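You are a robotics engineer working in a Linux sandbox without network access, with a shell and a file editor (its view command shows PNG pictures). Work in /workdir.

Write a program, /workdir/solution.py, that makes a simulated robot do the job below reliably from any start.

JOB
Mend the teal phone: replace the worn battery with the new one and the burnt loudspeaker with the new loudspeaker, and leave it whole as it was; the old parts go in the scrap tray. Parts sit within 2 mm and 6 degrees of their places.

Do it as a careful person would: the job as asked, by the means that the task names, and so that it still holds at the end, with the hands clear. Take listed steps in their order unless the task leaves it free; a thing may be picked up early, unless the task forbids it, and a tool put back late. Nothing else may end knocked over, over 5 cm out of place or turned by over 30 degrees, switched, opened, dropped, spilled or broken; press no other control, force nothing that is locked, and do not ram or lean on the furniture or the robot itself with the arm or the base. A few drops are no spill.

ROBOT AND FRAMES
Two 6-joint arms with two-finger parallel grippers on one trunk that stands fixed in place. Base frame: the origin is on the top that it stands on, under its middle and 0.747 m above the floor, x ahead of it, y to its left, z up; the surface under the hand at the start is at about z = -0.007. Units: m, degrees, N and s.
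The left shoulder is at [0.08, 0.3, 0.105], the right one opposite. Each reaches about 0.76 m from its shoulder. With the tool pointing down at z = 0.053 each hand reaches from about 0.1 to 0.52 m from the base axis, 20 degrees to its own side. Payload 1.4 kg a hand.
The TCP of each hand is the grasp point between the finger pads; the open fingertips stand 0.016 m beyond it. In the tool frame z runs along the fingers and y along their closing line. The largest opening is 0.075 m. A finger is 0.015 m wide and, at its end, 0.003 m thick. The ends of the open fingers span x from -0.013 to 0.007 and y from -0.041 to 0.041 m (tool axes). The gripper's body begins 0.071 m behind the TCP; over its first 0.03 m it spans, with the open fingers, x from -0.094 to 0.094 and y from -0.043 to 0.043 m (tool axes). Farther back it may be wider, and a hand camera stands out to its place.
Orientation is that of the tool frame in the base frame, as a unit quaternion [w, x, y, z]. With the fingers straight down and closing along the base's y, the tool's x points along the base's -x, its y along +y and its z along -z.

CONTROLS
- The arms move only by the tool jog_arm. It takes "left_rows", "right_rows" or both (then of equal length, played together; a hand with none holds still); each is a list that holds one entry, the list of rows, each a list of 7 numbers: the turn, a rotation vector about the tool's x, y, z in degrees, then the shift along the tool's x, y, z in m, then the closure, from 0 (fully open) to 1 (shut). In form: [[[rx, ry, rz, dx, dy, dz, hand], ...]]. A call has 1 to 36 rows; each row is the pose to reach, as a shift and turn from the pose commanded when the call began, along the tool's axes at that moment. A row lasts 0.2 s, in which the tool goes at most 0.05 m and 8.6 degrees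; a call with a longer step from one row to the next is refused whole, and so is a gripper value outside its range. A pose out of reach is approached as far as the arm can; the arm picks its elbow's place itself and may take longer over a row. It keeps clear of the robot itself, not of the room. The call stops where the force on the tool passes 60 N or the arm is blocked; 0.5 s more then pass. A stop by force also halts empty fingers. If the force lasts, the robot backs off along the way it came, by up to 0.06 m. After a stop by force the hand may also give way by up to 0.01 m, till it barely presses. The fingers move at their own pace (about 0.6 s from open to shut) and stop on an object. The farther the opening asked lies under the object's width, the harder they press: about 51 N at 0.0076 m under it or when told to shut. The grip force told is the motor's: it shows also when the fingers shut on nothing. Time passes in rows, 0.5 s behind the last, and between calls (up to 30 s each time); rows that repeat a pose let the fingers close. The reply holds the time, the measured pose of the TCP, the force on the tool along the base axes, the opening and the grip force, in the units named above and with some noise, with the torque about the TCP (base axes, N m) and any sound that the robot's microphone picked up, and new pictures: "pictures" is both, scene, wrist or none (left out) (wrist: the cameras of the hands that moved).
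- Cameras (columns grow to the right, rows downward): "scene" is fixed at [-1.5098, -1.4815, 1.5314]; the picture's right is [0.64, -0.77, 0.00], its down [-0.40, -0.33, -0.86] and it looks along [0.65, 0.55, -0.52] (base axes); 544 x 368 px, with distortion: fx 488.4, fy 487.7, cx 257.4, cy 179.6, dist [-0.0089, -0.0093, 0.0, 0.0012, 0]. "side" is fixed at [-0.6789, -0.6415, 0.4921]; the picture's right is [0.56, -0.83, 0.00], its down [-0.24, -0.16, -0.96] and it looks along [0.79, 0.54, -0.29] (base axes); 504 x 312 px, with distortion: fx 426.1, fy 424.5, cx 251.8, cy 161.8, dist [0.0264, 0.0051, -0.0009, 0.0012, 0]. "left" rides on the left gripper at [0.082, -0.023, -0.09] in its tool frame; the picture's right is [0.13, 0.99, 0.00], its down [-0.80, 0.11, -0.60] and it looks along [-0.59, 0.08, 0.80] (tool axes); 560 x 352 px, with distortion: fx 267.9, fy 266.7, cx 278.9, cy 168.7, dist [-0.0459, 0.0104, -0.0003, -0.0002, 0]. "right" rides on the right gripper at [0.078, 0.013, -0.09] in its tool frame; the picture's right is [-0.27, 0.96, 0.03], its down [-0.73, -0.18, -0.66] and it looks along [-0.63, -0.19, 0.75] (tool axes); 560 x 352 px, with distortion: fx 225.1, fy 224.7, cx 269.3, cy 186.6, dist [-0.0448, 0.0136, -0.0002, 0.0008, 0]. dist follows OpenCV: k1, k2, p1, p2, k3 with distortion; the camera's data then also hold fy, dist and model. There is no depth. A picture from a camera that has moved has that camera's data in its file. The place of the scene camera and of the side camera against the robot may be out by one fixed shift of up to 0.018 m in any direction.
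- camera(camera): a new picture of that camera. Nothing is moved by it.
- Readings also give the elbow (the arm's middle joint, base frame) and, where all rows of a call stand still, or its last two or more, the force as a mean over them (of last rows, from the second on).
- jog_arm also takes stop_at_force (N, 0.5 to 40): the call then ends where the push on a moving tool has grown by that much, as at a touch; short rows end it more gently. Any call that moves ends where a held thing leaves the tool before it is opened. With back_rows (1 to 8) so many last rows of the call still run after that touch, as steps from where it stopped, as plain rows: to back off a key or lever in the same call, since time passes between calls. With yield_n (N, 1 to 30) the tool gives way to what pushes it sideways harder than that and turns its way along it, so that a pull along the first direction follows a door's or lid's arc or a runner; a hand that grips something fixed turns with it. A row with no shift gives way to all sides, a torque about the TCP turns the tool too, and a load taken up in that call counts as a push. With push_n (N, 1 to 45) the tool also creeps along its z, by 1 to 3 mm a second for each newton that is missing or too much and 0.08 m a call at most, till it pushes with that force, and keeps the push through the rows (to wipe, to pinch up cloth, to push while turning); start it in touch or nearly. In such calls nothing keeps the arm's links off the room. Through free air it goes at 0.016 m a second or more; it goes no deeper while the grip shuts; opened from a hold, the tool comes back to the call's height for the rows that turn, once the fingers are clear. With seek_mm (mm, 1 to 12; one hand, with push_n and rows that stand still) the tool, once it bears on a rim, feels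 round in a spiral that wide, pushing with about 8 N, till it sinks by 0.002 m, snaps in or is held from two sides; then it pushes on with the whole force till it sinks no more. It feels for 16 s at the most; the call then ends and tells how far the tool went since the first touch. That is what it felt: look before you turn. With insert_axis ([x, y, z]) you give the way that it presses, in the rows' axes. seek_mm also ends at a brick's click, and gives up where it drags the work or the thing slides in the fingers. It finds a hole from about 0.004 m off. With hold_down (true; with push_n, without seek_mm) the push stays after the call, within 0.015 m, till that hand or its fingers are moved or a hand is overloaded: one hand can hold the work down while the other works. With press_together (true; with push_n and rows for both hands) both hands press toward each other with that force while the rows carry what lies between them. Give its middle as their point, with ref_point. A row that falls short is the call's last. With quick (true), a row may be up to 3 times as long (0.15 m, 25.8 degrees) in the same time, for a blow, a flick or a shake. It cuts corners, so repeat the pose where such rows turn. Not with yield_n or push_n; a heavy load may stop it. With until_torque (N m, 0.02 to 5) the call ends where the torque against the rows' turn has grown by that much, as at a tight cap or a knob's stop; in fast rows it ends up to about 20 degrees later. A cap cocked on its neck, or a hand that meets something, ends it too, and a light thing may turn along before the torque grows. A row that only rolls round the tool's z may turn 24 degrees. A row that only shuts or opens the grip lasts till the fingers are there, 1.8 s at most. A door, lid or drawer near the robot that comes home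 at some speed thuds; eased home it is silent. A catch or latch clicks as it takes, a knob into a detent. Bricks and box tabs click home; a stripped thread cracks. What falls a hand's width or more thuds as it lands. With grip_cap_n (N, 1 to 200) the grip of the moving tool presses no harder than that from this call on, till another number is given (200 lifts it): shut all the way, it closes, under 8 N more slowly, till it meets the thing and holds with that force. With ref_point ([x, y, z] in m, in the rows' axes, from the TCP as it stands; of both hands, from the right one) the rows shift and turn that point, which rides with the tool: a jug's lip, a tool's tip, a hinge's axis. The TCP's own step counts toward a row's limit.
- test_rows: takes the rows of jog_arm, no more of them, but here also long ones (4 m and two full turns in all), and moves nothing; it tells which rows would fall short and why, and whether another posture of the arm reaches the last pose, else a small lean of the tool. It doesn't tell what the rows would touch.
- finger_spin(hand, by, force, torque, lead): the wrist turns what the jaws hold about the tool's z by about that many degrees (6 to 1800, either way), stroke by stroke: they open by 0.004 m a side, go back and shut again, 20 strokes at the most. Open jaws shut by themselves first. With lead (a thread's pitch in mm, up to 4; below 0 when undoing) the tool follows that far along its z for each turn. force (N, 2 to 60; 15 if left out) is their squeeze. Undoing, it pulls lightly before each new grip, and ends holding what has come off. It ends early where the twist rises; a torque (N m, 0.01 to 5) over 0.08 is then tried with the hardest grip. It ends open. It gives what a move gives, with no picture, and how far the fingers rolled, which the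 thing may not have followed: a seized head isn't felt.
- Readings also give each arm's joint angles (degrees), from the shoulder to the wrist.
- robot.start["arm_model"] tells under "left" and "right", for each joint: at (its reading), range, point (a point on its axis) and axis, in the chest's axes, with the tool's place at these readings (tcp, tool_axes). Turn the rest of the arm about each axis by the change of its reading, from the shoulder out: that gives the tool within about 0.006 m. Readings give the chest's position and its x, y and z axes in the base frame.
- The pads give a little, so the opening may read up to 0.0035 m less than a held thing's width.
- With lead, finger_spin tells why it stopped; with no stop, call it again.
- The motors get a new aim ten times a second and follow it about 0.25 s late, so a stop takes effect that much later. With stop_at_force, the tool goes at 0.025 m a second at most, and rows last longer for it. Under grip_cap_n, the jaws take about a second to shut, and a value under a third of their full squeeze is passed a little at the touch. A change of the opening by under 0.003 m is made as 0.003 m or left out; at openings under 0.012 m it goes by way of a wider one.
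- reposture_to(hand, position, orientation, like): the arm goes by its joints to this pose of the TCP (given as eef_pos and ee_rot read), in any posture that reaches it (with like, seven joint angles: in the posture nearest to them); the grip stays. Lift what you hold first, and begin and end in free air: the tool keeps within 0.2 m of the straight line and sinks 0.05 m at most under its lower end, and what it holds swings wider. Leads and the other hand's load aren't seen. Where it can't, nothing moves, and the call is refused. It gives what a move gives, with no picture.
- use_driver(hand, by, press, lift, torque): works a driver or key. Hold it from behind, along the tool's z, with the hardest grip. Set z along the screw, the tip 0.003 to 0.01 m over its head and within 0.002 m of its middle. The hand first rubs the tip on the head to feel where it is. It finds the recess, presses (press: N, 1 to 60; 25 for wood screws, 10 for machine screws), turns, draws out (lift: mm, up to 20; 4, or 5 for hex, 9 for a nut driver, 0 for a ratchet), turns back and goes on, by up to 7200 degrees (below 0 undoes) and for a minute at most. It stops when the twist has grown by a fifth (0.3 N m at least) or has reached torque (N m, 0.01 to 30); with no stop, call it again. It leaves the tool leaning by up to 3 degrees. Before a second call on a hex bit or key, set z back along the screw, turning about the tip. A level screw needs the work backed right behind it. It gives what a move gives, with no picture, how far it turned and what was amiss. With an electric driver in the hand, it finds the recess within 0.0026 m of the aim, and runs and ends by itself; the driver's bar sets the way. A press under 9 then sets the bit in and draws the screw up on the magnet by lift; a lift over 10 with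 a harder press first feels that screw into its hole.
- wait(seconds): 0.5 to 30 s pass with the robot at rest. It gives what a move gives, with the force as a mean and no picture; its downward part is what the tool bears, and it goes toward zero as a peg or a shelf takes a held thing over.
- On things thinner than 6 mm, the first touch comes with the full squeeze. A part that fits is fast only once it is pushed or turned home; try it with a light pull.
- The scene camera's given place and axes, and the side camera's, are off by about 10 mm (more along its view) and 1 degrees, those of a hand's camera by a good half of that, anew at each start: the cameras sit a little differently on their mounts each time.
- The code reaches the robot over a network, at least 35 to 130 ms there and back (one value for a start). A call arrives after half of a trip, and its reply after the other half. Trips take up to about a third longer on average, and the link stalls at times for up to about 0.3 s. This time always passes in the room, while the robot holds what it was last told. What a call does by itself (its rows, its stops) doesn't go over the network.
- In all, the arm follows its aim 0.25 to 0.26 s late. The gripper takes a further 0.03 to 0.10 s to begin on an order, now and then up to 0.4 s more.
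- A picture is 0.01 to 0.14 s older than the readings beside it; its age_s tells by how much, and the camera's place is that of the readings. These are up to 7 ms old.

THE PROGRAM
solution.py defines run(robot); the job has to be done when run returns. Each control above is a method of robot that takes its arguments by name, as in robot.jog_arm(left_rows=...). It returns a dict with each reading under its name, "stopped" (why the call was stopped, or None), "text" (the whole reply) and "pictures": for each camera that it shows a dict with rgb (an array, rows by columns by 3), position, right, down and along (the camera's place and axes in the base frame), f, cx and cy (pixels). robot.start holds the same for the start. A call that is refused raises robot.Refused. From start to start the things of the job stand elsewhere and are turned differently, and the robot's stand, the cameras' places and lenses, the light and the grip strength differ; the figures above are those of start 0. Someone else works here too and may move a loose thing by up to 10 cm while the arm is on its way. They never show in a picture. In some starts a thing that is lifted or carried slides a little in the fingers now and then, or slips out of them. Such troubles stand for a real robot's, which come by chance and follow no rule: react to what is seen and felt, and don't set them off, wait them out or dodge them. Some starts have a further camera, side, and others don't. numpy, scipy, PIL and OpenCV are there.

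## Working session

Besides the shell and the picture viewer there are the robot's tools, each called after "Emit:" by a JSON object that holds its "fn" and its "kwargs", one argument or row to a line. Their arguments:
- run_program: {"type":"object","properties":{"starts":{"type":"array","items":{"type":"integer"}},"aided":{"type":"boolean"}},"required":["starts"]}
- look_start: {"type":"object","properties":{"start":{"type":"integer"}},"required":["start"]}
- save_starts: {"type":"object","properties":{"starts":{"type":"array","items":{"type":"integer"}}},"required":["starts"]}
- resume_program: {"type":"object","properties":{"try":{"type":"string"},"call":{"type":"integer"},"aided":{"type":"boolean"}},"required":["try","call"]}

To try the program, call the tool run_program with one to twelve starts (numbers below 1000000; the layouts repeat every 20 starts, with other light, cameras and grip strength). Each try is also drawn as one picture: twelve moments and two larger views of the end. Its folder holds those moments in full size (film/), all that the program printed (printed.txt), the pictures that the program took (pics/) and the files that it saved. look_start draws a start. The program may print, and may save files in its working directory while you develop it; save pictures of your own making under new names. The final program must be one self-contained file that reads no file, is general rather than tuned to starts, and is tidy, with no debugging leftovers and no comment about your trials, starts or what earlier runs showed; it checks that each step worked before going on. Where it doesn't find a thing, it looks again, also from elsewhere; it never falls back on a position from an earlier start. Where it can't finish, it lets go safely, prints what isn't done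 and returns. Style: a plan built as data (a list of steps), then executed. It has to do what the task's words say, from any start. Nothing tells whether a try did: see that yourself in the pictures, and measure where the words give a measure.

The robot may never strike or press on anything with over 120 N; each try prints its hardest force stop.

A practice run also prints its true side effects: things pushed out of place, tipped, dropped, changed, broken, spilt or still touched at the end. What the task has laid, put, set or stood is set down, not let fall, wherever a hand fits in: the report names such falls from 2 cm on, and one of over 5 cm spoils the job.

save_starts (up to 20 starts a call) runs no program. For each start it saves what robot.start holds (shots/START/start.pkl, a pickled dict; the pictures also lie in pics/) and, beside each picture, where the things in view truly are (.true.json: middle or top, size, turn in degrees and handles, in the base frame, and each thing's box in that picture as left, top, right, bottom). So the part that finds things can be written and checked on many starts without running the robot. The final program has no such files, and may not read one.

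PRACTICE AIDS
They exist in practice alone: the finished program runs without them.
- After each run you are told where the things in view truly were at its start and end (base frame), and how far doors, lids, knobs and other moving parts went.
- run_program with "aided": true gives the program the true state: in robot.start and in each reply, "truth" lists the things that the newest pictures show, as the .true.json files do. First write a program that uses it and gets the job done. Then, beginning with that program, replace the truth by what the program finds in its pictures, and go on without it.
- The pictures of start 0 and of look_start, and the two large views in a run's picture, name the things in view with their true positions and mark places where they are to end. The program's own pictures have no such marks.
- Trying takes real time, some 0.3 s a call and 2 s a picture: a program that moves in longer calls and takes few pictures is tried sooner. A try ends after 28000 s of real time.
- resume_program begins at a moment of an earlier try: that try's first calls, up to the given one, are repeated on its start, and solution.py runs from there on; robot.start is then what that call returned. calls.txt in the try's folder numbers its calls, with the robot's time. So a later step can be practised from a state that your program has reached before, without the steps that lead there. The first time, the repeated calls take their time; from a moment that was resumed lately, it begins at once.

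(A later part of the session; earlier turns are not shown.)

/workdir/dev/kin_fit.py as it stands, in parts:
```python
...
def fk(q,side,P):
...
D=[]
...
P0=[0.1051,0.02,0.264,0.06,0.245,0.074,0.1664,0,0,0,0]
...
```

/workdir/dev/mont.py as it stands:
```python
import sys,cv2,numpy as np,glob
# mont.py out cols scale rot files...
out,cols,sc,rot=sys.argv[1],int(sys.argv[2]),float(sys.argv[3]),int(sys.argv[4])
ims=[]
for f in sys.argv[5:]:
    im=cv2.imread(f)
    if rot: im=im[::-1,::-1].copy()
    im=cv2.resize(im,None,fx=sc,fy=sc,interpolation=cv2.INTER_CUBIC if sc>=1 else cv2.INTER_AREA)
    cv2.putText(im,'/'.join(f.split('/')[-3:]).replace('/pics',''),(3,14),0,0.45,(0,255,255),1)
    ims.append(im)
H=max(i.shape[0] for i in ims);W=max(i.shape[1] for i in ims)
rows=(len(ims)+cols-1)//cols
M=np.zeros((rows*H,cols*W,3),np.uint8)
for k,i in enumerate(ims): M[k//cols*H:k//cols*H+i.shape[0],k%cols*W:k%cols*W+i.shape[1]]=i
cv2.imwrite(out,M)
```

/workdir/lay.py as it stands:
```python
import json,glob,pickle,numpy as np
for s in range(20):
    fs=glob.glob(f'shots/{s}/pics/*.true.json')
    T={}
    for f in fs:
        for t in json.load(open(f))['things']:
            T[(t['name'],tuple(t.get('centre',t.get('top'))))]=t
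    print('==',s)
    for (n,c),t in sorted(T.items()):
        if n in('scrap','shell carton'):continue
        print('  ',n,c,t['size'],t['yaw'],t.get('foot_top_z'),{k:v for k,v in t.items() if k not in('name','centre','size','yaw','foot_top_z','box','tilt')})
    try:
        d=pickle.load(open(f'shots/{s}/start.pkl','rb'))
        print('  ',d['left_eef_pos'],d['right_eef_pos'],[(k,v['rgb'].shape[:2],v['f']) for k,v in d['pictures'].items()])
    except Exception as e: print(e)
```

Emit:
{"fn": "save_starts", "kwargs": {
  "starts": [20,21,24,29,30,33,40,44,50,53]
}}

```text
shots/20: start.pkl, pics/000_scene.true.json, pics/000_right.true.json, pics/000_left.true.json, pics/000_side.true.json
shots/21: start.pkl, pics/000_scene.true.json, pics/000_right.true.json, pics/000_left.true.json, pics/000_side.true.json
shots/24: start.pkl, 
shots/29: start.pkl, pics/000_scene.true.json, pics/000_right.true.json, pics/000_left.true.json, pics/000_side.true.json
shots/30: start.pkl, pics/000_scene.true.json, pics/000_right.true.json, pics/000_left.true.json, pics/000_side.true.json
shots/33: start.pkl, pics/000_scene.true.json, pics/000_right.true.json, pics/000_left.true.json, pics/000_side.true.json
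shots/40: start.pkl, pics/000_scene.true.json, pics/000_right.true.json, pics/000_left.true.json, pics/000_side.true.json
shots/44: start.pkl, 
shots/50: start.pkl, pics/000_scene.true.json, pics/000_right.true.json, pics/000_left.true.json, pics/000_side.true.json
shots/53: start.pkl, pics/000_scene.true.json, pics/000_right.true.json, pics/000_left.true.json, pics/000_side.true.json
```

```bash
cd /workdir; sed -i 's/for s in range(20):/import sys\nfor s in map(int,sys.argv[1:]):/' lay.py; python3 lay.py 0 20 40 1 21 9 29 30 50 13 33 53 | grep -v -e duster -e 'phone frame'; cat >> dev/kin_fit.py <<'E'
for f in sorted(glob.glob('../shots/*/start.pkl')):
    d=pickle.load(open(f,'rb'))
    for s in('left','right'):
        m=d['arm_model'][s];D.append((s,np.delete(m['at'],2),np.array(m['tcp'])+[0,0,.105],None))
def res(P): return np.concatenate([fk(q,s,P)[0]-p for s,q,p,R in D]+[(np.array(P)-P0)[[0,1,2,3,4,7,8]]*3])
r=least_squares(res,P0);print(np.round(r.x,5),r.fun.std(),abs(r.fun).max())
E
cd dev; python3 kin_fit.py | tail -2
```

```text
== 0
   back shell (0.35, 0.038, 0.029) [0.062, 0.131, 0.008] -100.0 [0.025, 0.034] {}
   battery (0.287, 0.245, 0.007) [0.05, 0.063, 0.004] 127.0 [0.005, 0.009] {}
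   leaflet (0.602, -0.088, 0.116) [0.388, 0.178, 0.245] -100.0 [-0.007, 0.238] {}
   parts rest (0.295, 0.216, -0.001) [0.13, 0.1, 0.012] -71.0 [-0.007, 0.005] {}
   scrap tray (0.313, -0.282, 0.006) [0.151, 0.118, 0.027] -97.0 [-0.007, 0.02] {}
   [0.3996, 0.2922, 0.1176] [0.4001, -0.2923, 0.122] [('scene', (368, 544), 488.4), ('right', (352, 560), 225.1), ('left', (352, 560), 267.9), ('side', (312, 504), 426.1)]
== 20
   back shell (0.35, 0.038, 0.029) [0.062, 0.131, 0.008] -100.0 [0.025, 0.034] {}
   battery (0.287, 0.245, 0.007) [0.05, 0.063, 0.004] 127.0 [0.005, 0.009] {}
   leaflet (0.602, -0.088, 0.116) [0.388, 0.178, 0.245] -100.0 [-0.007, 0.238] {}
   loudspeaker (0.309, 0.18, 0.007) [0.021, 0.013, 0.004] 87.0 [0.005, 0.009] {}
   parts rest (0.295, 0.216, -0.001) [0.13, 0.1, 0.012] -71.0 [-0.007, 0.005] {}
   scrap tray (0.313, -0.282, 0.006) [0.151, 0.118, 0.027] -97.0 [-0.007, 0.02] {}
   [0.3998, 0.2924, 0.1176] [0.3999, -0.2926, 0.1221] [('scene', (368, 544), 488.4), ('right', (352, 560), 245.8), ('left', (352, 560), 281.3), ('side', (312, 504), 400.8)]
== 40
   back shell (0.35, 0.038, 0.029) [0.062, 0.131, 0.008] -100.0 [0.025, 0.034] {}
   battery (0.287, 0.245, 0.007) [0.05, 0.063, 0.004] 127.0 [0.005, 0.009] {}
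   leaflet (0.602, -0.088, 0.116) [0.388, 0.178, 0.245] -100.0 [-0.007, 0.238] {}
   loudspeaker (0.309, 0.18, 0.007) [0.021, 0.013, 0.004] 87.0 [0.005, 0.009] {}
   parts rest (0.295, 0.216, -0.001) [0.13, 0.1, 0.012] -71.0 [-0.007, 0.005] {}
   scrap tray (0.313, -0.282, 0.006) [0.151, 0.118, 0.027] -97.0 [-0.007, 0.02] {}
   [0.3996, 0.2921, 0.1174] [0.4001, -0.2927, 0.122] [('scene', (368, 544), 456.0), ('right', (352, 560), 225.7), ('left', (352, 560), 247.7), ('side', (312, 504), 413.6)]
== 1
   back shell (0.359, -0.029, 0.036) [0.064, 0.136, 0.009] -87.0 [0.032, 0.04] {}
   battery (0.454, 0.221, 0.013) [0.052, 0.066, 0.004] -79.0 [0.011, 0.015] {}
   leaflet (0.584, -0.111, 0.125) [0.401, 0.184, 0.253] -90.0 [-0.002, 0.252] {}
   loudspeaker (0.461, 0.158, 0.013) [0.022, 0.014, 0.004] -87.0 [0.011, 0.015] {}
   parts rest (0.455, 0.193, 0.005) [0.134, 0.094, 0.013] -82.0 [-0.002, 0.011] {}
   scrap tray (0.387, -0.347, 0.01) [0.16, 0.119, 0.024] -80.0 [-0.002, 0.022] {}
   [0.3997, 0.2925, 0.1095] [0.4005, -0.2922, 0.1218] [('scene', (368, 544), 498.2), ('right', (352, 560), 232.1), ('left', (352, 560), 245.7), ('side', (312, 504), 421.9)]
== 21
   back shell (0.359, -0.029, 0.036) [0.064, 0.136, 0.009] -87.0 [0.032, 0.04] {}
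   battery (0.454, 0.221, 0.013) [0.052, 0.066, 0.004] -79.0 [0.011, 0.015] {}
   leaflet (0.584, -0.111, 0.125) [0.401, 0.184, 0.253] -90.0 [-0.002, 0.252] {}
   loudspeaker (0.461, 0.158, 0.013) [0.022, 0.014, 0.004] -87.0 [0.011, 0.015] {}
   parts rest (0.455, 0.193, 0.005) [0.134, 0.094, 0.013] -82.0 [-0.002, 0.011] {}
   scrap tray (0.387, -0.347, 0.01) [0.16, 0.119, 0.024] -80.0 [-0.002, 0.022] {}
   [0.4, 0.2921, 0.1097] [0.4006, -0.2922, 0.1219] [('scene', (368, 544), 343.7), ('right', (352, 560), 247.0), ('left', (352, 560), 229.6), ('side', (312, 504), 434.7)]
== 9
   back shell (0.267, -0.133, 0.027) [0.061, 0.13, 0.008] -104.0 [0.023, 0.031] {}
   battery (0.277, 0.048, 0.005) [0.05, 0.063, 0.004] -140.0 [0.003, 0.007] {}
   leaflet (0.503, -0.095, 0.113) [0.389, 0.178, 0.246] -112.0 [-0.009, 0.236] {}
   loudspeaker (0.227, 0.014, 0.005) [0.021, 0.013, 0.004] -143.0 [0.003, 0.007] {}
   parts rest (0.257, 0.035, -0.003) [0.131, 0.094, 0.012] -138.0 [-0.009, 0.003] {}
   scrap tray (0.204, -0.437, 0.003) [0.173, 0.118, 0.024] -111.0 [-0.009, 0.015] {}
   [0.3995, 0.2915, 0.1181] [0.3077, -0.2931, 0.124] [('scene', (368, 544), 488.4), ('right', (352, 560), 258.7), ('left', (352, 560), 213.6), ('side', (312, 504), 426.1)]
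== 29
   back shell (0.267, -0.133, 0.027) [0.061, 0.13, 0.008] -104.0 [0.023, 0.031] {}
   battery (0.277, 0.048, 0.005) [0.05, 0.063, 0.004] -140.0 [0.003, 0.007] {}
   leaflet (0.503, -0.095, 0.113) [0.389, 0.178, 0.246] -112.0 [-0.009, 0.236] {}
   loudspeaker (0.227, 0.014, 0.005) [0.021, 0.013, 0.004] -143.0 [0.003, 0.007] {}
   parts rest (0.257, 0.035, -0.003) [0.131, 0.094, 0.012] -138.0 [-0.009, 0.003] {}
   scrap tray (0.204, -0.437, 0.003) [0.173, 0.118, 0.024] -111.0 [-0.009, 0.015] {}
   [0.3993, 0.2915, 0.1181] [0.3075, -0.2931, 0.1238] [('scene', (368, 544), 478.7), ('right', (352, 560), 270.0), ('left', (352, 560), 242.1), ('side', (312, 504), 426.1)]
== 30
   back shell (0.288, -0.025, 0.028) [0.063, 0.134, 0.008] -88.0 [0.024, 0.032] {}
   battery (0.227, 0.139, 0.006) [0.051, 0.065, 0.004] 145.0 [0.003, 0.008] {}
   leaflet (0.521, -0.03, 0.127) [0.43, 0.197, 0.272] -96.0 [-0.009, 0.263] {}
   loudspeaker (0.265, 0.089, 0.006) [0.022, 0.014, 0.004] -50.0 [0.003, 0.008] {}
   parts rest (0.243, 0.116, -0.003) [0.13, 0.099, 0.013] -54.0 [-0.009, 0.003] {}
   scrap tray (0.336, -0.323, 0.003) [0.172, 0.114, 0.025] -74.0 [-0.009, 0.016] {}
   [0.3993, 0.2916, 0.1173] [0.399, -0.2931, 0.1335] [('scene', (368, 544), 469.3), ('right', (352, 560), 313.5), ('left', (352, 560), 227.2), ('side', (312, 504), 430.4)]
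== 50
   back shell (0.288, -0.025, 0.028) [0.063, 0.134, 0.008] -88.0 [0.024, 0.032] {}
   battery (0.227, 0.139, 0.006) [0.051, 0.065, 0.004] 145.0 [0.003, 0.008] {}
   leaflet (0.524, -0.031, 0.127) [0.43, 0.197, 0.272] -95.0 [-0.009, 0.263] {}
   loudspeaker (0.265, 0.089, 0.006) [0.022, 0.014, 0.004] -50.0 [0.003, 0.008] {}
   parts rest (0.243, 0.116, -0.003) [0.13, 0.099, 0.013] -54.0 [-0.009, 0.003] {}
   scrap tray (0.336, -0.323, 0.003) [0.172, 0.114, 0.025] -74.0 [-0.009, 0.016] {}
   [0.3995, 0.2916, 0.117] [0.3991, -0.2928, 0.1334] [('scene', (368, 544), 503.2), ('right', (352, 560), 258.9), ('left', (352, 560), 221.9), ('side', (312, 504), 413.6)]
== 13
   back shell (0.343, -0.093, 0.031) [0.059, 0.126, 0.008] -94.0 [0.027, 0.035] {}
   battery (0.333, 0.131, 0.011) [0.048, 0.061, 0.004] -74.0 [0.009, 0.013] {}
   leaflet (0.547, -0.023, 0.126) [0.411, 0.188, 0.259] -95.0 [-0.004, 0.255] {}
   loudspeaker (0.338, 0.073, 0.011) [0.02, 0.013, 0.004] 106.0 [0.009, 0.013] {}
   parts rest (0.337, 0.108, 0.002) [0.131, 0.098, 0.013] -79.0 [-0.004, 0.009] {}
   scrap tray (0.324, -0.414, 0.009) [0.164, 0.119, 0.026] -95.0 [-0.004, 0.022] {}
   [0.3992, 0.293, 0.1154] [0.3991, -0.2922, 0.1221] [('scene', (368, 544), 480.2), ('right', (352, 560), 218.8), ('left', (352, 560), 258.9), ('side', (312, 504), 417.7)]
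== 33
   back shell (0.343, -0.093, 0.031) [0.059, 0.126, 0.008] -94.0 [0.027, 0.035] {}
   battery (0.333, 0.131, 0.011) [0.048, 0.061, 0.004] -74.0 [0.009, 0.013] {}
   leaflet (0.547, -0.023, 0.126) [0.411, 0.188, 0.259] -95.0 [-0.004, 0.255] {}
   loudspeaker (0.338, 0.073, 0.011) [0.02, 0.013, 0.004] 106.0 [0.009, 0.013] {}
   parts rest (0.337, 0.108, 0.002) [0.131, 0.098, 0.013] -79.0 [-0.004, 0.009] {}
   scrap tray (0.324, -0.414, 0.009) [0.164, 0.119, 0.026] -95.0 [-0.004, 0.022] {}
   [0.3992, 0.2929, 0.1154] [0.3991, -0.2925, 0.1221] [('scene', (368, 544), 474.0), ('right', (352, 560), 233.4), ('left', (352, 560), 257.3), ('side', (312, 504), 420.3)]
== 53
   back shell (0.343, -0.093, 0.031) [0.059, 0.126, 0.008] -94.0 [0.027, 0.035] {}
   battery (0.333, 0.131, 0.011) [0.048, 0.061, 0.004] -74.0 [0.009, 0.013] {}
   leaflet (0.547, -0.023, 0.126) [0.411, 0.188, 0.259] -95.0 [-0.004, 0.255] {}
   parts rest (0.337, 0.108, 0.002) [0.131, 0.098, 0.013] -79.0 [-0.004, 0.009] {}
   scrap tray (0.324, -0.414, 0.009) [0.164, 0.119, 0.026] -95.0 [-0.004, 0.022] {}
   [0.3993, 0.2929, 0.1153] [0.3991, -0.2922, 0.1222] [('scene', (368, 544), 488.4), ('right', (352, 560), 252.3), ('left', (352, 560), 218.0), ('side', (312, 504), 417.7)]
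[ 1.0510e-01  2.0000e-02  2.6398e-01  6.0020e-02  2.4500e-01  7.3620e-02
  1.6674e-01  1.0000e-05 -2.0000e-05  4.4000e-02  1.0000e-05] 0.00011497128243196336 0.0004434647024939009
```

```bash
cd /workdir; cat > dev/base1.py <<'E'
import numpy as np, pickle, os
from scipy.spatial.transform import Rotation as Rot
np.set_printoptions(suppress=True,linewidth=200)
def quat(q): return Rot.from_quat([q[1],q[2],q[3],q[0]]).as_matrix()
DOWN=np.diag([-1.,1,-1])
def Rz(d):
    c,s=np.cos(np.radians(d)),np.sin(np.radians(d));return np.array([[c,-s,0],[s,c,0],[0,0,1]])
def Ry(d):
    c,s=np.cos(np.radians(d)),np.sin(np.radians(d));return np.array([[c,0,s],[0,1,0],[-s,0,c]])
def Rx(d):
    c,s=np.cos(np.radians(d)),np.sin(np.radians(d));return np.array([[1,0,0],[0,c,-s],[0,s,c]])
def rv(R): return Rot.from_matrix(R).as_rotvec(degrees=True)
def fk(q,s,jac=False):
    A=[];O=[]
    p=np.array([0.06,0.3*s,0.105]);A.append([0,0,-s]);O.append(p)
    R=Rz(-s*q[0]);p=p+R@[0.02,0,0];A.append(R[:,1]);O.append(p)
    R=R@Ry(q[1]);p=p+R@[0,0,0.264];A.append(R[:,1]);O.append(p)
    R=R@Ry(q[2]);p=p+R@[-0.06,0,0.245];A.append(R[:,1]);O.append(p)
    R=R@Ry(q[3]);p=p+R@[0,0,0.0736];A.append(-s*R[:,0]);O.append(p)
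    R=R@Rx(-s*(q[4]-90));A.append(-s*R[:,2]);O.append(p)
    R=R@Rz(-s*q[5]);p=p+R@[0.044,0,0.1667]
    if not jac: return p,R
    A=np.array(A,float);O=np.array(O)
    return p,R,np.vstack([np.radians(np.cross(A,p-O).T),A.T]),O[2]
def ik(p,R,s,q):
    q=np.array(q,float)
    for i in range(30):
        p2,R2,J,_=fk(q,s,True);e=np.r_[p-p2,rv(R@R2.T)]
        d=np.linalg.solve(J,e);q+=d*min(1,15/(abs(d).max()+1e-9))
        if abs(d).max()<1e-5:break
    return q
def readq(o,n):
    s=1 if n=='left' else -1
    q=np.delete(o[n+'_joint angles'],2).astype(float)
    p,R,J,el=fk(q,s,True)
    A=np.vstack([np.eye(6)/0.03,J[:3]/1e-4,J[3:]/0.04]);b=np.r_[np.zeros(6),(o[n+'_eef_pos']-p)/1e-4,rv(quat(o[n+'_ee_rot'])@R.T)/0.04]
    return q+np.linalg.lstsq(A,b,rcond=None)[0]
LOG=[]
class Arm:
    def __init__(s,robot,name):
        s.r=robot;s.n=name;s.s=1 if name=='left' else -1;s.read(robot.start);s.cq=s.q.copy();s.g=0
    def read(s,o):
        s.o=o;s.q=readq(o,s.n);s.p,s.R=fk(s.q,s.s);s.f=np.array(o[s.n+'_wrist_force']);s.gap=o[s.n+'_finger_gap']
    def play(s,qs,g=None,tag='',**k):
        cp,cR=fk(s.cq,s.s)
        if g is not None:s.g=g
        rows=[]
        for q in qs:
            p,R=fk(q,s.s);rows.append([*map(float,rv(cR.T@R)),*map(float,cR.T@(p-cp)),float(s.g)])
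        o=s.r.jog_arm(**{s.n+'_rows':[rows]},**k);s.cq=np.array(qs[-1]);s.read(o)
        extra={k:v for k,v in o.items() if not k.startswith(('left_','right_','chest','time','text','truth','pict')) and 'allow' not in k and v is not None}
        print(tag,s.n,'t',o['time_s'],'p',np.round(s.p*1e3,1),'dq',np.round(s.q-s.cq,2),'F',s.f,'gap',s.gap,o[s.n+'_gripper_force'],extra or '')
        LOG.append(dict(tag=tag,o=o,n=s.n,cq=s.cq.copy(),q=s.q.copy(),gap=s.gap))
        return o
    def go(s,p=None,R=None,g=None,v=0.035,w=7,hold=0,tag='',**k):
        cp,cR=fk(s.cq,s.s)
        p=cp if p is None else np.array(p,float);R=cR if R is None else R
        r=rv(R@cR.T);n=max(1,int(np.ceil(max(np.linalg.norm(p-cp)/v,np.linalg.norm(r)/w))))
        qs=[];q=s.cq
        for i in range(n):
            t=(i+1)/n;q=ik(cp+(p-cp)*t,Rot.from_rotvec(r*t,degrees=True).as_matrix()@cR,s.s,q);qs.append(q)
            assert q[3]<88,q
        return s.play(qs+[q]*hold,g,tag,**k)
    def shot(s,tag=''):
        o=s.r.camera(camera=s.n);LOG.append(dict(tag=tag,o=o,n=s.n,cq=s.cq.copy(),q=s.q.copy(),gap=s.gap));return o
def dump(): pickle.dump(LOG,open('log.pkl','wb'))
E
cat > dev/e2.py <<'E'
def run(robot):
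    L=Arm(robot,'left')
    L.go([0.33,0.06,0.11],Rz(-10)@DOWN,hold=1)
    for i in range(3): L.go(hold=4,tag='wait')
    st=np.array([0.15,-0.15,0.15,0.4,0.3,0.3])
    for sg,n in((1,12),(-1,22),(1,18)):
        for i in range(n): L.play([L.cq+sg*st],tag='st',pictures='wrist')
        for i in range(2): L.go(hold=9,tag='wait',pictures='wrist')
    L.go([0.40,0.26,0.06],DOWN)
    for g in(0,0.2,0.4,0.6,0.8,0.9,1): L.go(g=g,hold=3,tag='fing',pictures='wrist')
    R=Arm(robot,'right')
    R.go([0.25,-0.45,0.06],DOWN)
    for g in(0,0.2,0.4,0.6,0.8,0.9,1): R.go(g=g,hold=3,tag='fing',pictures='wrist')
    dump()
E
cat dev/base1.py dev/e2.py > solution.py
```

```text
(no output)
```

Emit:
{"fn": "run_program", "kwargs": {
  "starts": [0],
  "aided": true
}}

```text
start 0: the program ran to its end; ended at 90 s after 78 calls; force stops 0; side effects: none; picture: runs/005_start0/film.png
truly, at the start (base frame, m): phone frame middle [0.35, 0.038, 0.026], turned -100.0 degrees; battery middle [0.287, 0.245, 0.007], turned 127.0 degrees; back shell middle [0.35, 0.038, 0.029], turned -100.0 degrees; scrap top [0.313, -0.282, -0.003], turned -97.0 degrees; scrap tray middle [0.313, -0.282, 0.006], turned -97.0 degrees; parts rest middle [0.295, 0.216, -0.001], turned -71.0 degrees; air duster can middle [0.584, -0.496, 0.083], turned -68.0 degrees; leaflet middle [0.602, -0.088, 0.116], turned -100.0 degrees; shell carton middle [0.723, 0.417, 0.077], turned -111.0 degrees; shell carton middle [0.728, 0.421, 0.044], turned -106.0 degrees; shell carton middle [0.732, 0.424, 0.01], turned -113.0 degrees
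truly, at the end (base frame, m): phone frame middle [0.35, 0.038, 0.026], turned -100.0 degrees; battery middle [0.287, 0.245, 0.007], turned 127.0 degrees; back shell middle [0.35, 0.038, 0.029], turned -100.0 degrees; scrap top [0.313, -0.282, -0.003], turned -97.0 degrees; parts rest middle [0.295, 0.216, -0.001], turned -71.0 degrees; scrap tray middle [0.313, -0.282, 0.006], turned -97.0 degrees; air duster can middle [0.584, -0.496, 0.083], turned -68.0 degrees; shell carton middle [0.723, 0.417, 0.077], turned -111.0 degrees; shell carton middle [0.728, 0.421, 0.044], turned -106.0 degrees; shell carton middle [0.732, 0.424, 0.01], turned -113.0 degrees; wire spool middle [0.515, -0.745, 0.008], turned -100.0 degrees; leaflet middle [0.602, -0.088, 0.116], turned -100.0 degrees
8. ] dq [-0.43  0.96 -0.49 -1.44 -0.86 -0.99] F [ 2.6 -2.3  1.5] gap 0.0752 0.1 
st left t 57.6 p [326.   62.9 108.3] dq [-0.6   1.11 -0.65 -1.44 -1.1  -1.23] F [ 2.5 -1.5  0.3] gap 0.0752 0.0 
st left t 58.4 p [324.8  64.1 108.5] dq [-0.7   1.27 -0.8  -1.39 -1.09 -1.02] F [ 3.1 -1.5  0.6] gap 0.0752 0.0 
st left t 59.3 p [323.   65.6 108.7] dq [-0.74  1.39 -0.89 -1.26 -1.07 -1.  ] F [ 2.4 -1.8  1.2] gap 0.0752 0.2 
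wait left t 61.9 p [322.9  65.8 108.6] dq [-0.74  1.4  -0.86 -1.25 -1.07 -1.01] F [ 2.6 -1.5  0.4] gap 0.0752 0.1 
wait left t 64.5 p [322.9  65.8 108.6] dq [-0.74  1.4  -0.86 -1.25 -1.07 -1.01] F [ 2.7 -1.5  0. ] gap 0.0752 0.0 
 left t 66.5 p [397.8 262.5  69.8] dq [ 0.05 -1.34 -0.39  1.29  1.24  1.38] F [-1.7  0.8  0.7] gap 0.0752 0.1 
fing left t 67.9 p [398.6 262.7  69.4] dq [-0.06 -1.28 -0.4   1.09  0.9   0.53] F [-0.7  0.1  1. ] gap 0.0752 0.0 
fing left t 69.5 p [398.5 262.7  68.9] dq [-0.11 -1.19 -0.4   1.1   0.77  0.56] F [-1.7 -0.7  1.3] gap 0.06 0.0 
fing left t 71.1 p [398.  262.3  67.2] dq [-0.03 -0.88 -0.4   1.17  0.8   0.55] F [-3.  -0.3 -0.1] gap 0.0448 0.1 
fing left t 72.7 p [398.2 262.5  67.3] dq [-0.05 -0.89 -0.42  1.15  0.82  0.54] F [-2.6  0.3  0.1] gap 0.03 0.1 
fing left t 74.3 p [398.4 262.5  67.3] dq [-0.05 -0.9  -0.41  1.08  0.82  0.54] F [-0.4 -0.3  1.1] gap 0.0152 0.1 
fing left t 75.9 p [398.4 262.5  67.3] dq [-0.05 -0.89 -0.41  1.08  0.82  0.54] F [-0.1  0.3  0.9] gap 0.008 0.1 
fing left t 77.5 p [398.6 262.3  67.3] dq [-0.04 -0.89 -0.44  1.07  0.8   0.59] F [-0.5 -0.5  0.3] gap 0.0 39.8 
 right t 79.5 p [ 247.1 -444.9   58.4] dq [ 0.04  1.56 -0.89  1.9  -0.41  2.07] F [ 2.5 -0.7 -0.4] gap 0.0752 0.1 
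fing right t 80.9 p [ 248.6 -447.1   58.7] dq [-0.    1.41 -0.9   1.47 -0.39  0.84] F [ 2.1 -1.5  0.9] gap 0.0752 0.0 
fing right t 82.5 p [ 249.3 -447.9   58.4] dq [-0.04  1.41 -0.89  1.24 -0.41  0.49] F [ 1.6 -1.   0.2] gap 0.06 0.2 
fing right t 84.1 p [ 249.5 -447.6   58.1] dq [ 0.05  1.3  -0.71  1.03 -0.39  0.58] F [ 3.3 -1.7  1.1] gap 0.0448 0.0 
fing right t 85.7 p [ 249.2 -447.8   58.1] dq [-0.02  1.29 -0.7   1.04 -0.39  0.56] F [ 1.7 -1.1  0.2] gap 0.03 0.0 
fing right t 87.3 p [ 249.2 -447.9   58.1] dq [-0.05  1.29 -0.71  1.04 -0.39  0.59] F [ 0.6 -1.6  0.6] gap 0.0152 0.0 
fing right t 88.9 p [ 249.3 -447.8   58.1] dq [-0.01  1.29 -0.7   1.04 -0.4   0.56] F [ 1.7 -0.9  0.1] gap 0.008 0.1 
fing right t 90.5 p [ 249.2 -447.9   58.1] dq [-0.05  1.29 -0.71  1.04 -0.39  0.59] F [ 0.9 -0.8 -0.3] gap 0.0 39.6
```

```bash
cd /workdir; python3 -c "
import pickle,numpy as np
np.set_printoptions(suppress=True,linewidth=200,precision=2)
L=pickle.load(open('runs/005_start0/log.pkl','rb'))
q0=L[0]['cq'];print(q0)
for e in L[:63]: print(e['tag'].ljust(5),' '.join('%6.2f'%x for x in e['cq']-q0),' |',' '.join('%6.2f'%x for x in e['q']-q0),' |',' '.join('%6.2f'%x for x in e['q']-e['cq']),e['o']['left_wrist_force'],e['o']['left_ft_torque'])
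"; python3 -c "import matplotlib" ; python3 dev/mont.py /tmp/a.png 3 1 1 $(ls runs/005_start0/pics/*.png | tail -14)
```

```text
[38.32 28.89 71.66 79.45 90.   28.32]
        0.00   0.00   0.00   0.00   0.00   0.00  |  -0.33  -1.78   2.43  -1.55  -0.91  -1.12  |  -0.33  -1.78   2.43  -1.55  -0.91  -1.12 [-3.5, 1.6, -0.9] [-0.04, 0.0, -0.04]
wait    0.00   0.00   0.00   0.00   0.00   0.00  |  -0.34  -1.80   2.43  -1.57  -0.89  -0.91  |  -0.34  -1.80   2.43  -1.57  -0.89  -0.91 [-3.8, 3.1, -1.1] [-0.07, 0.01, -0.06]
wait    0.00   0.00   0.00   0.00   0.00   0.00  |  -0.34  -1.80   2.43  -1.57  -0.89  -0.91  |  -0.34  -1.80   2.43  -1.57  -0.89  -0.91 [-3.0, 2.6, -1.8] [-0.02, 0.0, -0.03]
wait    0.00   0.00   0.00   0.00   0.00   0.00  |  -0.34  -1.80   2.43  -1.57  -0.89  -0.91  |  -0.34  -1.80   2.43  -1.57  -0.89  -0.91 [-2.3, 2.3, -1.4] [-0.04, -0.04, -0.01]
st      0.15  -0.15   0.15   0.40   0.30   0.30  |  -0.24  -1.68   1.73  -1.18  -0.48  -0.75  |  -0.39  -1.53   1.58  -1.58  -0.78  -1.05 [-3.6, 2.4, -1.5] [-0.06, -0.02, -0.03]
st      0.30  -0.30   0.30   0.80   0.60   0.60  |  -0.22  -1.67   1.69  -0.61  -0.48  -0.63  |  -0.52  -1.37   1.39  -1.41  -1.08  -1.23 [-3.8, 3.0, -2.3] [-0.08, -0.01, -0.03]
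st      0.45  -0.45   0.45   1.20   0.90   0.90  |  -0.17  -1.66   1.65  -0.45  -0.23  -0.13  |  -0.62  -1.21   1.20  -1.65  -1.13  -1.03 [-1.6, 0.8, -0.3] [-0.02, -0.02, -0.05]
st      0.60  -0.60   0.60   1.60   1.20   1.20  |   0.10  -1.67   1.65  -0.08   0.26   0.20  |  -0.50  -1.07   1.05  -1.68  -0.94  -1.00 [-1.3, 2.6, 0.3] [-0.05, -0.02, -0.03]
st      0.75  -0.75   0.75   2.00   1.50   1.50  |   0.12  -1.67   1.64   0.34   0.50   0.31  |  -0.63  -0.92   0.89  -1.66  -1.00  -1.19 [-1.4, 1.5, -0.5] [-0.08, -0.02, -0.02]
st      0.90  -0.90   0.90   2.40   1.80   1.80  |   0.29  -1.68   1.66   0.95   0.78   0.50  |  -0.61  -0.78   0.76  -1.45  -1.02  -1.30 [-0.6, 1.6, -1.3] [-0.07, -0.02, -0.05]
st      1.05  -1.05   1.05   2.80   2.10   2.10  |   0.49  -1.69   1.66   1.34   1.09   1.15  |  -0.56  -0.64   0.61  -1.46  -1.01  -0.95 [-0.8, 1.4, -0.3] [-0.04, -0.03, -0.05]
st      1.20  -1.20   1.20   3.20   2.40   2.40  |   0.71  -1.64   1.56   1.78   1.46   1.57  |  -0.49  -0.44   0.36  -1.42  -0.94  -0.83 [0.5, 0.2, -0.2] [-0.06, 0.01, -0.03]
st      1.35  -1.35   1.35   3.60   2.70   2.70  |   0.91  -1.67   1.55   2.12   1.82   1.84  |  -0.44  -0.32   0.20  -1.48  -0.88  -0.86 [0.1, -0.5, -0.8] [-0.1, -0.03, -0.02]
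st      1.50  -1.50   1.50   4.00   3.00   3.00  |   1.06  -1.67   1.56   2.56   2.20   2.17  |  -0.44  -0.17   0.06  -1.44  -0.80  -0.83 [-0.4, 0.5, -0.7] [-0.08, 0.0, -0.04]
st      1.65  -1.65   1.65   4.40   3.30   3.30  |   1.07  -1.66   1.57   3.06   2.29   2.18  |  -0.58  -0.01  -0.08  -1.34  -1.01  -1.12 [0.5, 0.3, -0.1] [-0.06, -0.03, -0.04]
st      1.80  -1.80   1.80   4.80   3.60   3.60  |   1.25  -1.65   1.58   3.68   2.61   2.48  |  -0.55   0.15  -0.22  -1.12  -0.99  -1.12 [-0.1, -0.3, -0.5] [-0.07, 0.0, -0.01]
wait    1.80  -1.80   1.80   4.80   3.60   3.60  |   1.24  -1.61   1.55   3.78   2.64   2.52  |  -0.56   0.19  -0.25  -1.02  -0.96  -1.08 [-0.3, 1.0, -0.2] [-0.05, 0.01, -0.01]
wait    1.80  -1.80   1.80   4.80   3.60   3.60  |   1.24  -1.61   1.55   3.78   2.64   2.52  |  -0.56   0.19  -0.25  -1.02  -0.96  -1.08 [-0.5, 1.0, -0.2] [-0.07, 0.03, -0.03]
st      1.65  -1.65   1.65   4.40   3.30   3.30  |   1.19  -1.65   1.58   3.75   2.59   2.51  |  -0.46  -0.00  -0.07  -0.65  -0.71  -0.79 [0.6, 0.2, -0.6] [-0.05, -0.01, -0.02]
st      1.50  -1.50   1.50   4.00   3.00   3.00  |   1.19  -1.60   1.54   3.75   2.59   2.51  |  -0.31  -0.10   0.04  -0.25  -0.41  -0.49 [0.3, 0.3, -0.7] [-0.01, -0.04, -0.01]
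st      1.35  -1.35   1.35   3.60   2.70   2.70  |   1.15  -1.65   1.58   3.66   2.58   2.49  |  -0.20  -0.30   0.23   0.06  -0.12  -0.21 [-0.6, 0.8, 0.1] [-0.02, -0.01, -0.01]
st      1.20  -1.20   1.20   3.20   2.40   2.40  |   1.11  -1.66   1.59   3.58   2.53   2.47  |  -0.09  -0.46   0.39   0.38   0.13   0.07 [-0.3, 0.9, -0.9] [-0.01, 0.02, -0.01]
st      1.05  -1.05   1.05   2.80   2.10   2.10  |   0.98  -1.69   1.61   3.43   2.46   2.40  |  -0.07  -0.64   0.56   0.63   0.36   0.30 [-0.4, 0.7, -0.3] [0.05, 0.02, 0.03]
st      0.90  -0.90   0.90   2.40   1.80   1.80  |   0.94  -1.68   1.62   3.42   2.41   2.38  |   0.04  -0.78   0.72   1.02   0.61   0.58 [-3.1, 2.0, -1.9] [0.05, -0.01, 0.06]
st      0.75  -0.75   0.75   2.00   1.50   1.50  |   0.85  -1.66   1.65   3.23   2.39   2.40  |   0.10  -0.91   0.90   1.23   0.89   0.90 [-2.4, 1.4, -0.4] [0.04, 0.04, 0.01]
st      0.60  -0.60   0.60   1.60   1.20   1.20  |   0.85  -1.62   1.30   3.16   2.14   1.97  |   0.25  -1.02   0.70   1.56   0.94   0.77 [-1.3, 1.1, -0.7] [0.07, 0.0, 0.03]
st      0.45  -0.45   0.45   1.20   0.90   0.90  |   0.79  -1.65   1.34   2.53   1.68   1.88  |   0.34  -1.20   0.89   1.33   0.78   0.98 [-2.4, 1.6, -1.3] [0.08, 0.02, 0.02]
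st      0.30  -0.30   0.30   0.80   0.60   0.60  |   0.65  -1.60   1.34   2.06   1.35   1.65  |   0.35  -1.30   1.04   1.26   0.75   1.05 [-4.0, 1.9, -2.5] [0.1, 0.01, 0.01]
st      0.15  -0.15   0.15   0.40   0.30   0.30  |   0.66  -1.37   0.97   1.56   1.30   1.27  |   0.51  -1.22   0.82   1.16   1.00   0.97 [-2.5, 1.0, -1.1] [0.01, 0.02, 0.06]
st      0.00   0.00   0.00   0.00   0.00   0.00  |   0.50  -1.03   0.74   1.38   1.02   1.04  |   0.50  -1.03   0.74   1.38   1.02   1.04 [-3.2, 2.2, -1.0] [0.09, 0.01, 0.05]
st     -0.15   0.15  -0.15  -0.40  -0.30  -0.30  |   0.35  -1.01   0.63   1.18   0.69   0.80  |   0.50  -1.16   0.78   1.58   0.99   1.10 [-3.8, 1.4, -2.0] [0.04, 0.01, 0.03]
st     -0.30   0.30  -0.30  -0.80  -0.60  -0.60  |   0.06  -0.67   0.25   0.82   0.32   0.45  |   0.36  -0.97   0.55   1.62   0.92   1.05 [-3.6, 2.8, -1.6] [0.07, 0.03, 0.04]
st     -0.45   0.45  -0.45  -1.20  -0.90  -0.90  |   0.06  -0.71   0.29  -0.16   0.03  -0.03  |   0.51  -1.16   0.74   1.04   0.93   0.87 [-2.2, 0.7, 0.6] [0.06, 0.02, 0.04]
st     -0.60   0.60  -0.60  -1.60  -1.20  -1.20  |  -0.21  -0.71   0.33  -0.35  -0.31  -0.32  |   0.39  -1.31   0.93   1.25   0.89   0.88 [-4.2, 0.6, -0.3] [0.05, 0.01, 0.07]
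st     -0.75   0.75  -0.75  -2.00  -1.50  -1.50  |  -0.38  -0.68   0.34  -0.73  -0.72  -0.50  |   0.37  -1.43   1.09   1.27   0.78   1.00 [-3.2, 2.0, -0.7] [0.06, 0.02, 0.02]
st     -0.90   0.90  -0.90  -2.40  -1.80  -1.80  |  -0.37  -0.67   0.32  -1.20  -0.77  -0.50  |   0.53  -1.57   1.22   1.20   1.03   1.30 [-3.0, 1.2, -1.6] [0.07, -0.04, 0.07]
st     -1.05   1.05  -1.05  -2.80  -2.10  -2.10  |  -0.62  -0.41   0.13  -1.55  -1.12  -1.24  |   0.43  -1.46   1.18   1.25   0.98   0.86 [-2.6, 2.0, -1.1] [0.08, 0.01, 0.07]
st     -1.20   1.20  -1.20  -3.20  -2.40  -2.40  |  -0.80  -0.31   0.17  -1.94  -1.51  -1.39  |   0.40  -1.51   1.37   1.26   0.89   1.01 [-4.4, 2.1, -1.2] [0.03, 0.0, 0.04]
st     -1.35   1.35  -1.35  -3.60  -2.70  -2.70  |  -0.89  -0.12  -0.17  -2.34  -1.61  -1.52  |   0.46  -1.47   1.18   1.26   1.09   1.18 [-3.5, 1.3, -1.0] [0.06, 0.05, 0.01]
st     -1.50   1.50  -1.50  -4.00  -3.00  -3.00  |  -1.17   0.16  -0.33  -2.64  -2.02  -2.19  |   0.33  -1.34   1.17   1.36   0.98   0.81 [-3.6, 2.3, -1.2] [0.03, 0.01, 0.02]
wait   -1.50   1.50  -1.50  -4.00  -3.00  -3.00  |  -1.17   0.22  -0.44  -2.61  -2.08  -2.23  |   0.33  -1.28   1.06   1.39   0.92   0.77 [-2.6, 1.9, -0.5] [0.04, -0.02, 0.02]
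wait   -1.50   1.50  -1.50  -4.00  -3.00  -3.00  |  -1.17   0.22  -0.44  -2.61  -2.08  -2.23  |   0.33  -1.28   1.06   1.39   0.92   0.77 [-4.2, 1.5, -0.9] [0.05, 0.02, 0.04]
st     -1.35   1.35  -1.35  -3.60  -2.70  -2.70  |  -1.14   0.21  -0.46  -2.64  -2.06  -2.23  |   0.21  -1.14   0.89   0.96   0.64   0.47 [-1.8, 0.3, -0.8] [0.04, 0.03, 0.02]
st     -1.20   1.20  -1.20  -3.20  -2.40  -2.40  |  -1.09   0.20  -0.46  -2.63  -2.08  -2.20  |   0.11  -1.00   0.74   0.57   0.32   0.20 [-1.3, -0.5, 0.4] [0.07, 0.05, -0.02]
st     -1.05   1.05  -1.05  -2.80  -2.10  -2.10  |  -0.99   0.19  -0.48  -2.56  -2.01  -2.10  |   0.06  -0.86   0.57   0.24   0.09  -0.00 [-0.2, 0.6, -0.6] [0.03, -0.01, 0.01]
st     -0.90   0.90  -0.90  -2.40  -1.80  -1.80  |  -0.98   0.19  -0.46  -2.51  -1.98  -2.10  |  -0.08  -0.71   0.44  -0.11  -0.18  -0.30 [-1.2, 0.7, -1.4] [0.01, 0.01, 0.0]
st     -0.75   0.75  -0.75  -2.00  -1.50  -1.50  |  -0.95   0.18  -0.45  -2.43  -1.98  -2.14  |  -0.20  -0.57   0.30  -0.43  -0.48  -0.64 [-0.8, 1.3, 0.8] [-0.03, -0.06, -0.04]
st     -0.60   0.60  -0.60  -1.60  -1.20  -1.20  |  -0.83   0.21  -0.55  -2.35  -1.92  -2.13  |  -0.23  -0.39   0.05  -0.75  -0.72  -0.93 [0.3, -0.9, 0.2] [-0.03, -0.02, -0.01]
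st     -0.45   0.45  -0.45  -1.20  -0.90  -0.90  |  -0.81   0.21  -0.57  -2.27  -1.89  -1.81  |  -0.36  -0.24  -0.12  -1.07  -0.99  -0.91 [0.7, -0.1, 0.3] [-0.06, 0.01, -0.02]
st     -0.30   0.30  -0.30  -0.80  -0.60  -0.60  |  -0.75   0.22  -0.56  -1.94  -1.81  -1.73  |  -0.45  -0.08  -0.26  -1.14  -1.21  -1.13 [-0.2, 0.4, -0.2] [-0.06, -0.01, -0.03]
st     -0.15   0.15  -0.15  -0.40  -0.30  -0.30  |  -0.62   0.21  -0.57  -1.74  -1.29  -1.24  |  -0.47   0.06  -0.42  -1.34  -0.99  -0.94 [1.0, -0.4, 1.5] [-0.11, -0.01, -0.03]
st      0.00   0.00   0.00   0.00   0.00   0.00  |  -0.55   0.21  -0.45  -1.60  -1.10  -1.04  |  -0.55   0.21  -0.45  -1.60  -1.10  -1.04 [1.7, -1.1, 0.6] [-0.07, -0.03, -0.01]
st      0.15  -0.15   0.15   0.40   0.30   0.30  |  -0.40   0.20  -0.42  -1.23  -0.81  -0.92  |  -0.55   0.35  -0.57  -1.63  -1.11  -1.22 [1.8, -0.9, 1.2] [-0.07, 0.01, -0.06]
st      0.30  -0.30   0.30   0.80   0.60   0.60  |  -0.21   0.19  -0.33  -0.43  -0.30  -0.21  |  -0.51   0.49  -0.63  -1.23  -0.90  -0.81 [1.1, -1.0, 1.3] [-0.04, 0.0, -0.08]
st      0.45  -0.45   0.45   1.20   0.90   0.90  |  -0.23   0.20   0.02  -0.29  -0.20  -0.11  |  -0.68   0.65  -0.43  -1.49  -1.10  -1.01 [2.3, -0.9, 0.6] [-0.08, -0.03, -0.03]
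st      0.60  -0.60   0.60   1.60   1.20   1.20  |   0.09   0.19   0.25   0.04   0.40   0.30  |  -0.51   0.79  -0.35  -1.56  -0.80  -0.90 [3.1, -1.5, 1.5] [-0.05, -0.04, -0.05]
st      0.75  -0.75   0.75   2.00   1.50   1.50  |   0.32   0.21   0.26   0.56   0.64   0.51  |  -0.43   0.96  -0.49  -1.44  -0.86  -0.99 [2.6, -2.3, 1.5] [-0.08, -0.03, -0.03]
st      0.90  -0.90   0.90   2.40   1.80   1.80  |   0.30   0.21   0.25   0.96   0.70   0.57  |  -0.60   1.11  -0.65  -1.44  -1.10  -1.23 [2.5, -1.5, 0.3] [-0.07, -0.02, -0.06]
st      1.05  -1.05   1.05   2.80   2.10   2.10  |   0.35   0.22   0.25   1.41   1.01   1.08  |  -0.70   1.27  -0.80  -1.39  -1.09  -1.02 [3.1, -1.5, 0.6] [-0.06, -0.03, -0.05]
st      1.20  -1.20   1.20   3.20   2.40   2.40  |   0.46   0.19   0.31   1.94   1.33   1.40  |  -0.74   1.39  -0.89  -1.26  -1.07  -1.00 [2.4, -1.8, 1.2] [-0.05, 0.0, -0.06]
wait    1.20  -1.20   1.20   3.20   2.40   2.40  |   0.46   0.20   0.34   1.95   1.33   1.39  |  -0.74   1.40  -0.86  -1.25  -1.07  -1.01 [2.6, -1.5, 0.4] [-0.05, 0.02, -0.06]
wait    1.20  -1.20   1.20   3.20   2.40   2.40  |   0.46   0.20   0.34   1.95   1.33   1.39  |  -0.74   1.40  -0.86  -1.25  -1.07  -1.01 [2.7, -1.5, 0.0] [-0.05, 0.02, -0.08]
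      -32.37  -2.52  15.15 -12.63   0.00 -22.37  | -32.33  -3.87  14.76 -11.34   1.24 -21.00  |   0.05  -1.34  -0.39   1.29   1.24   1.38 [-1.7, 0.8, 0.7] [-0.03, 0.04, 0.06]Traceback (most recent call last):
  File "<string>", line 1, in <module>
    import matplotlib
ModuleNotFoundError: No module named 'matplotlib'
```

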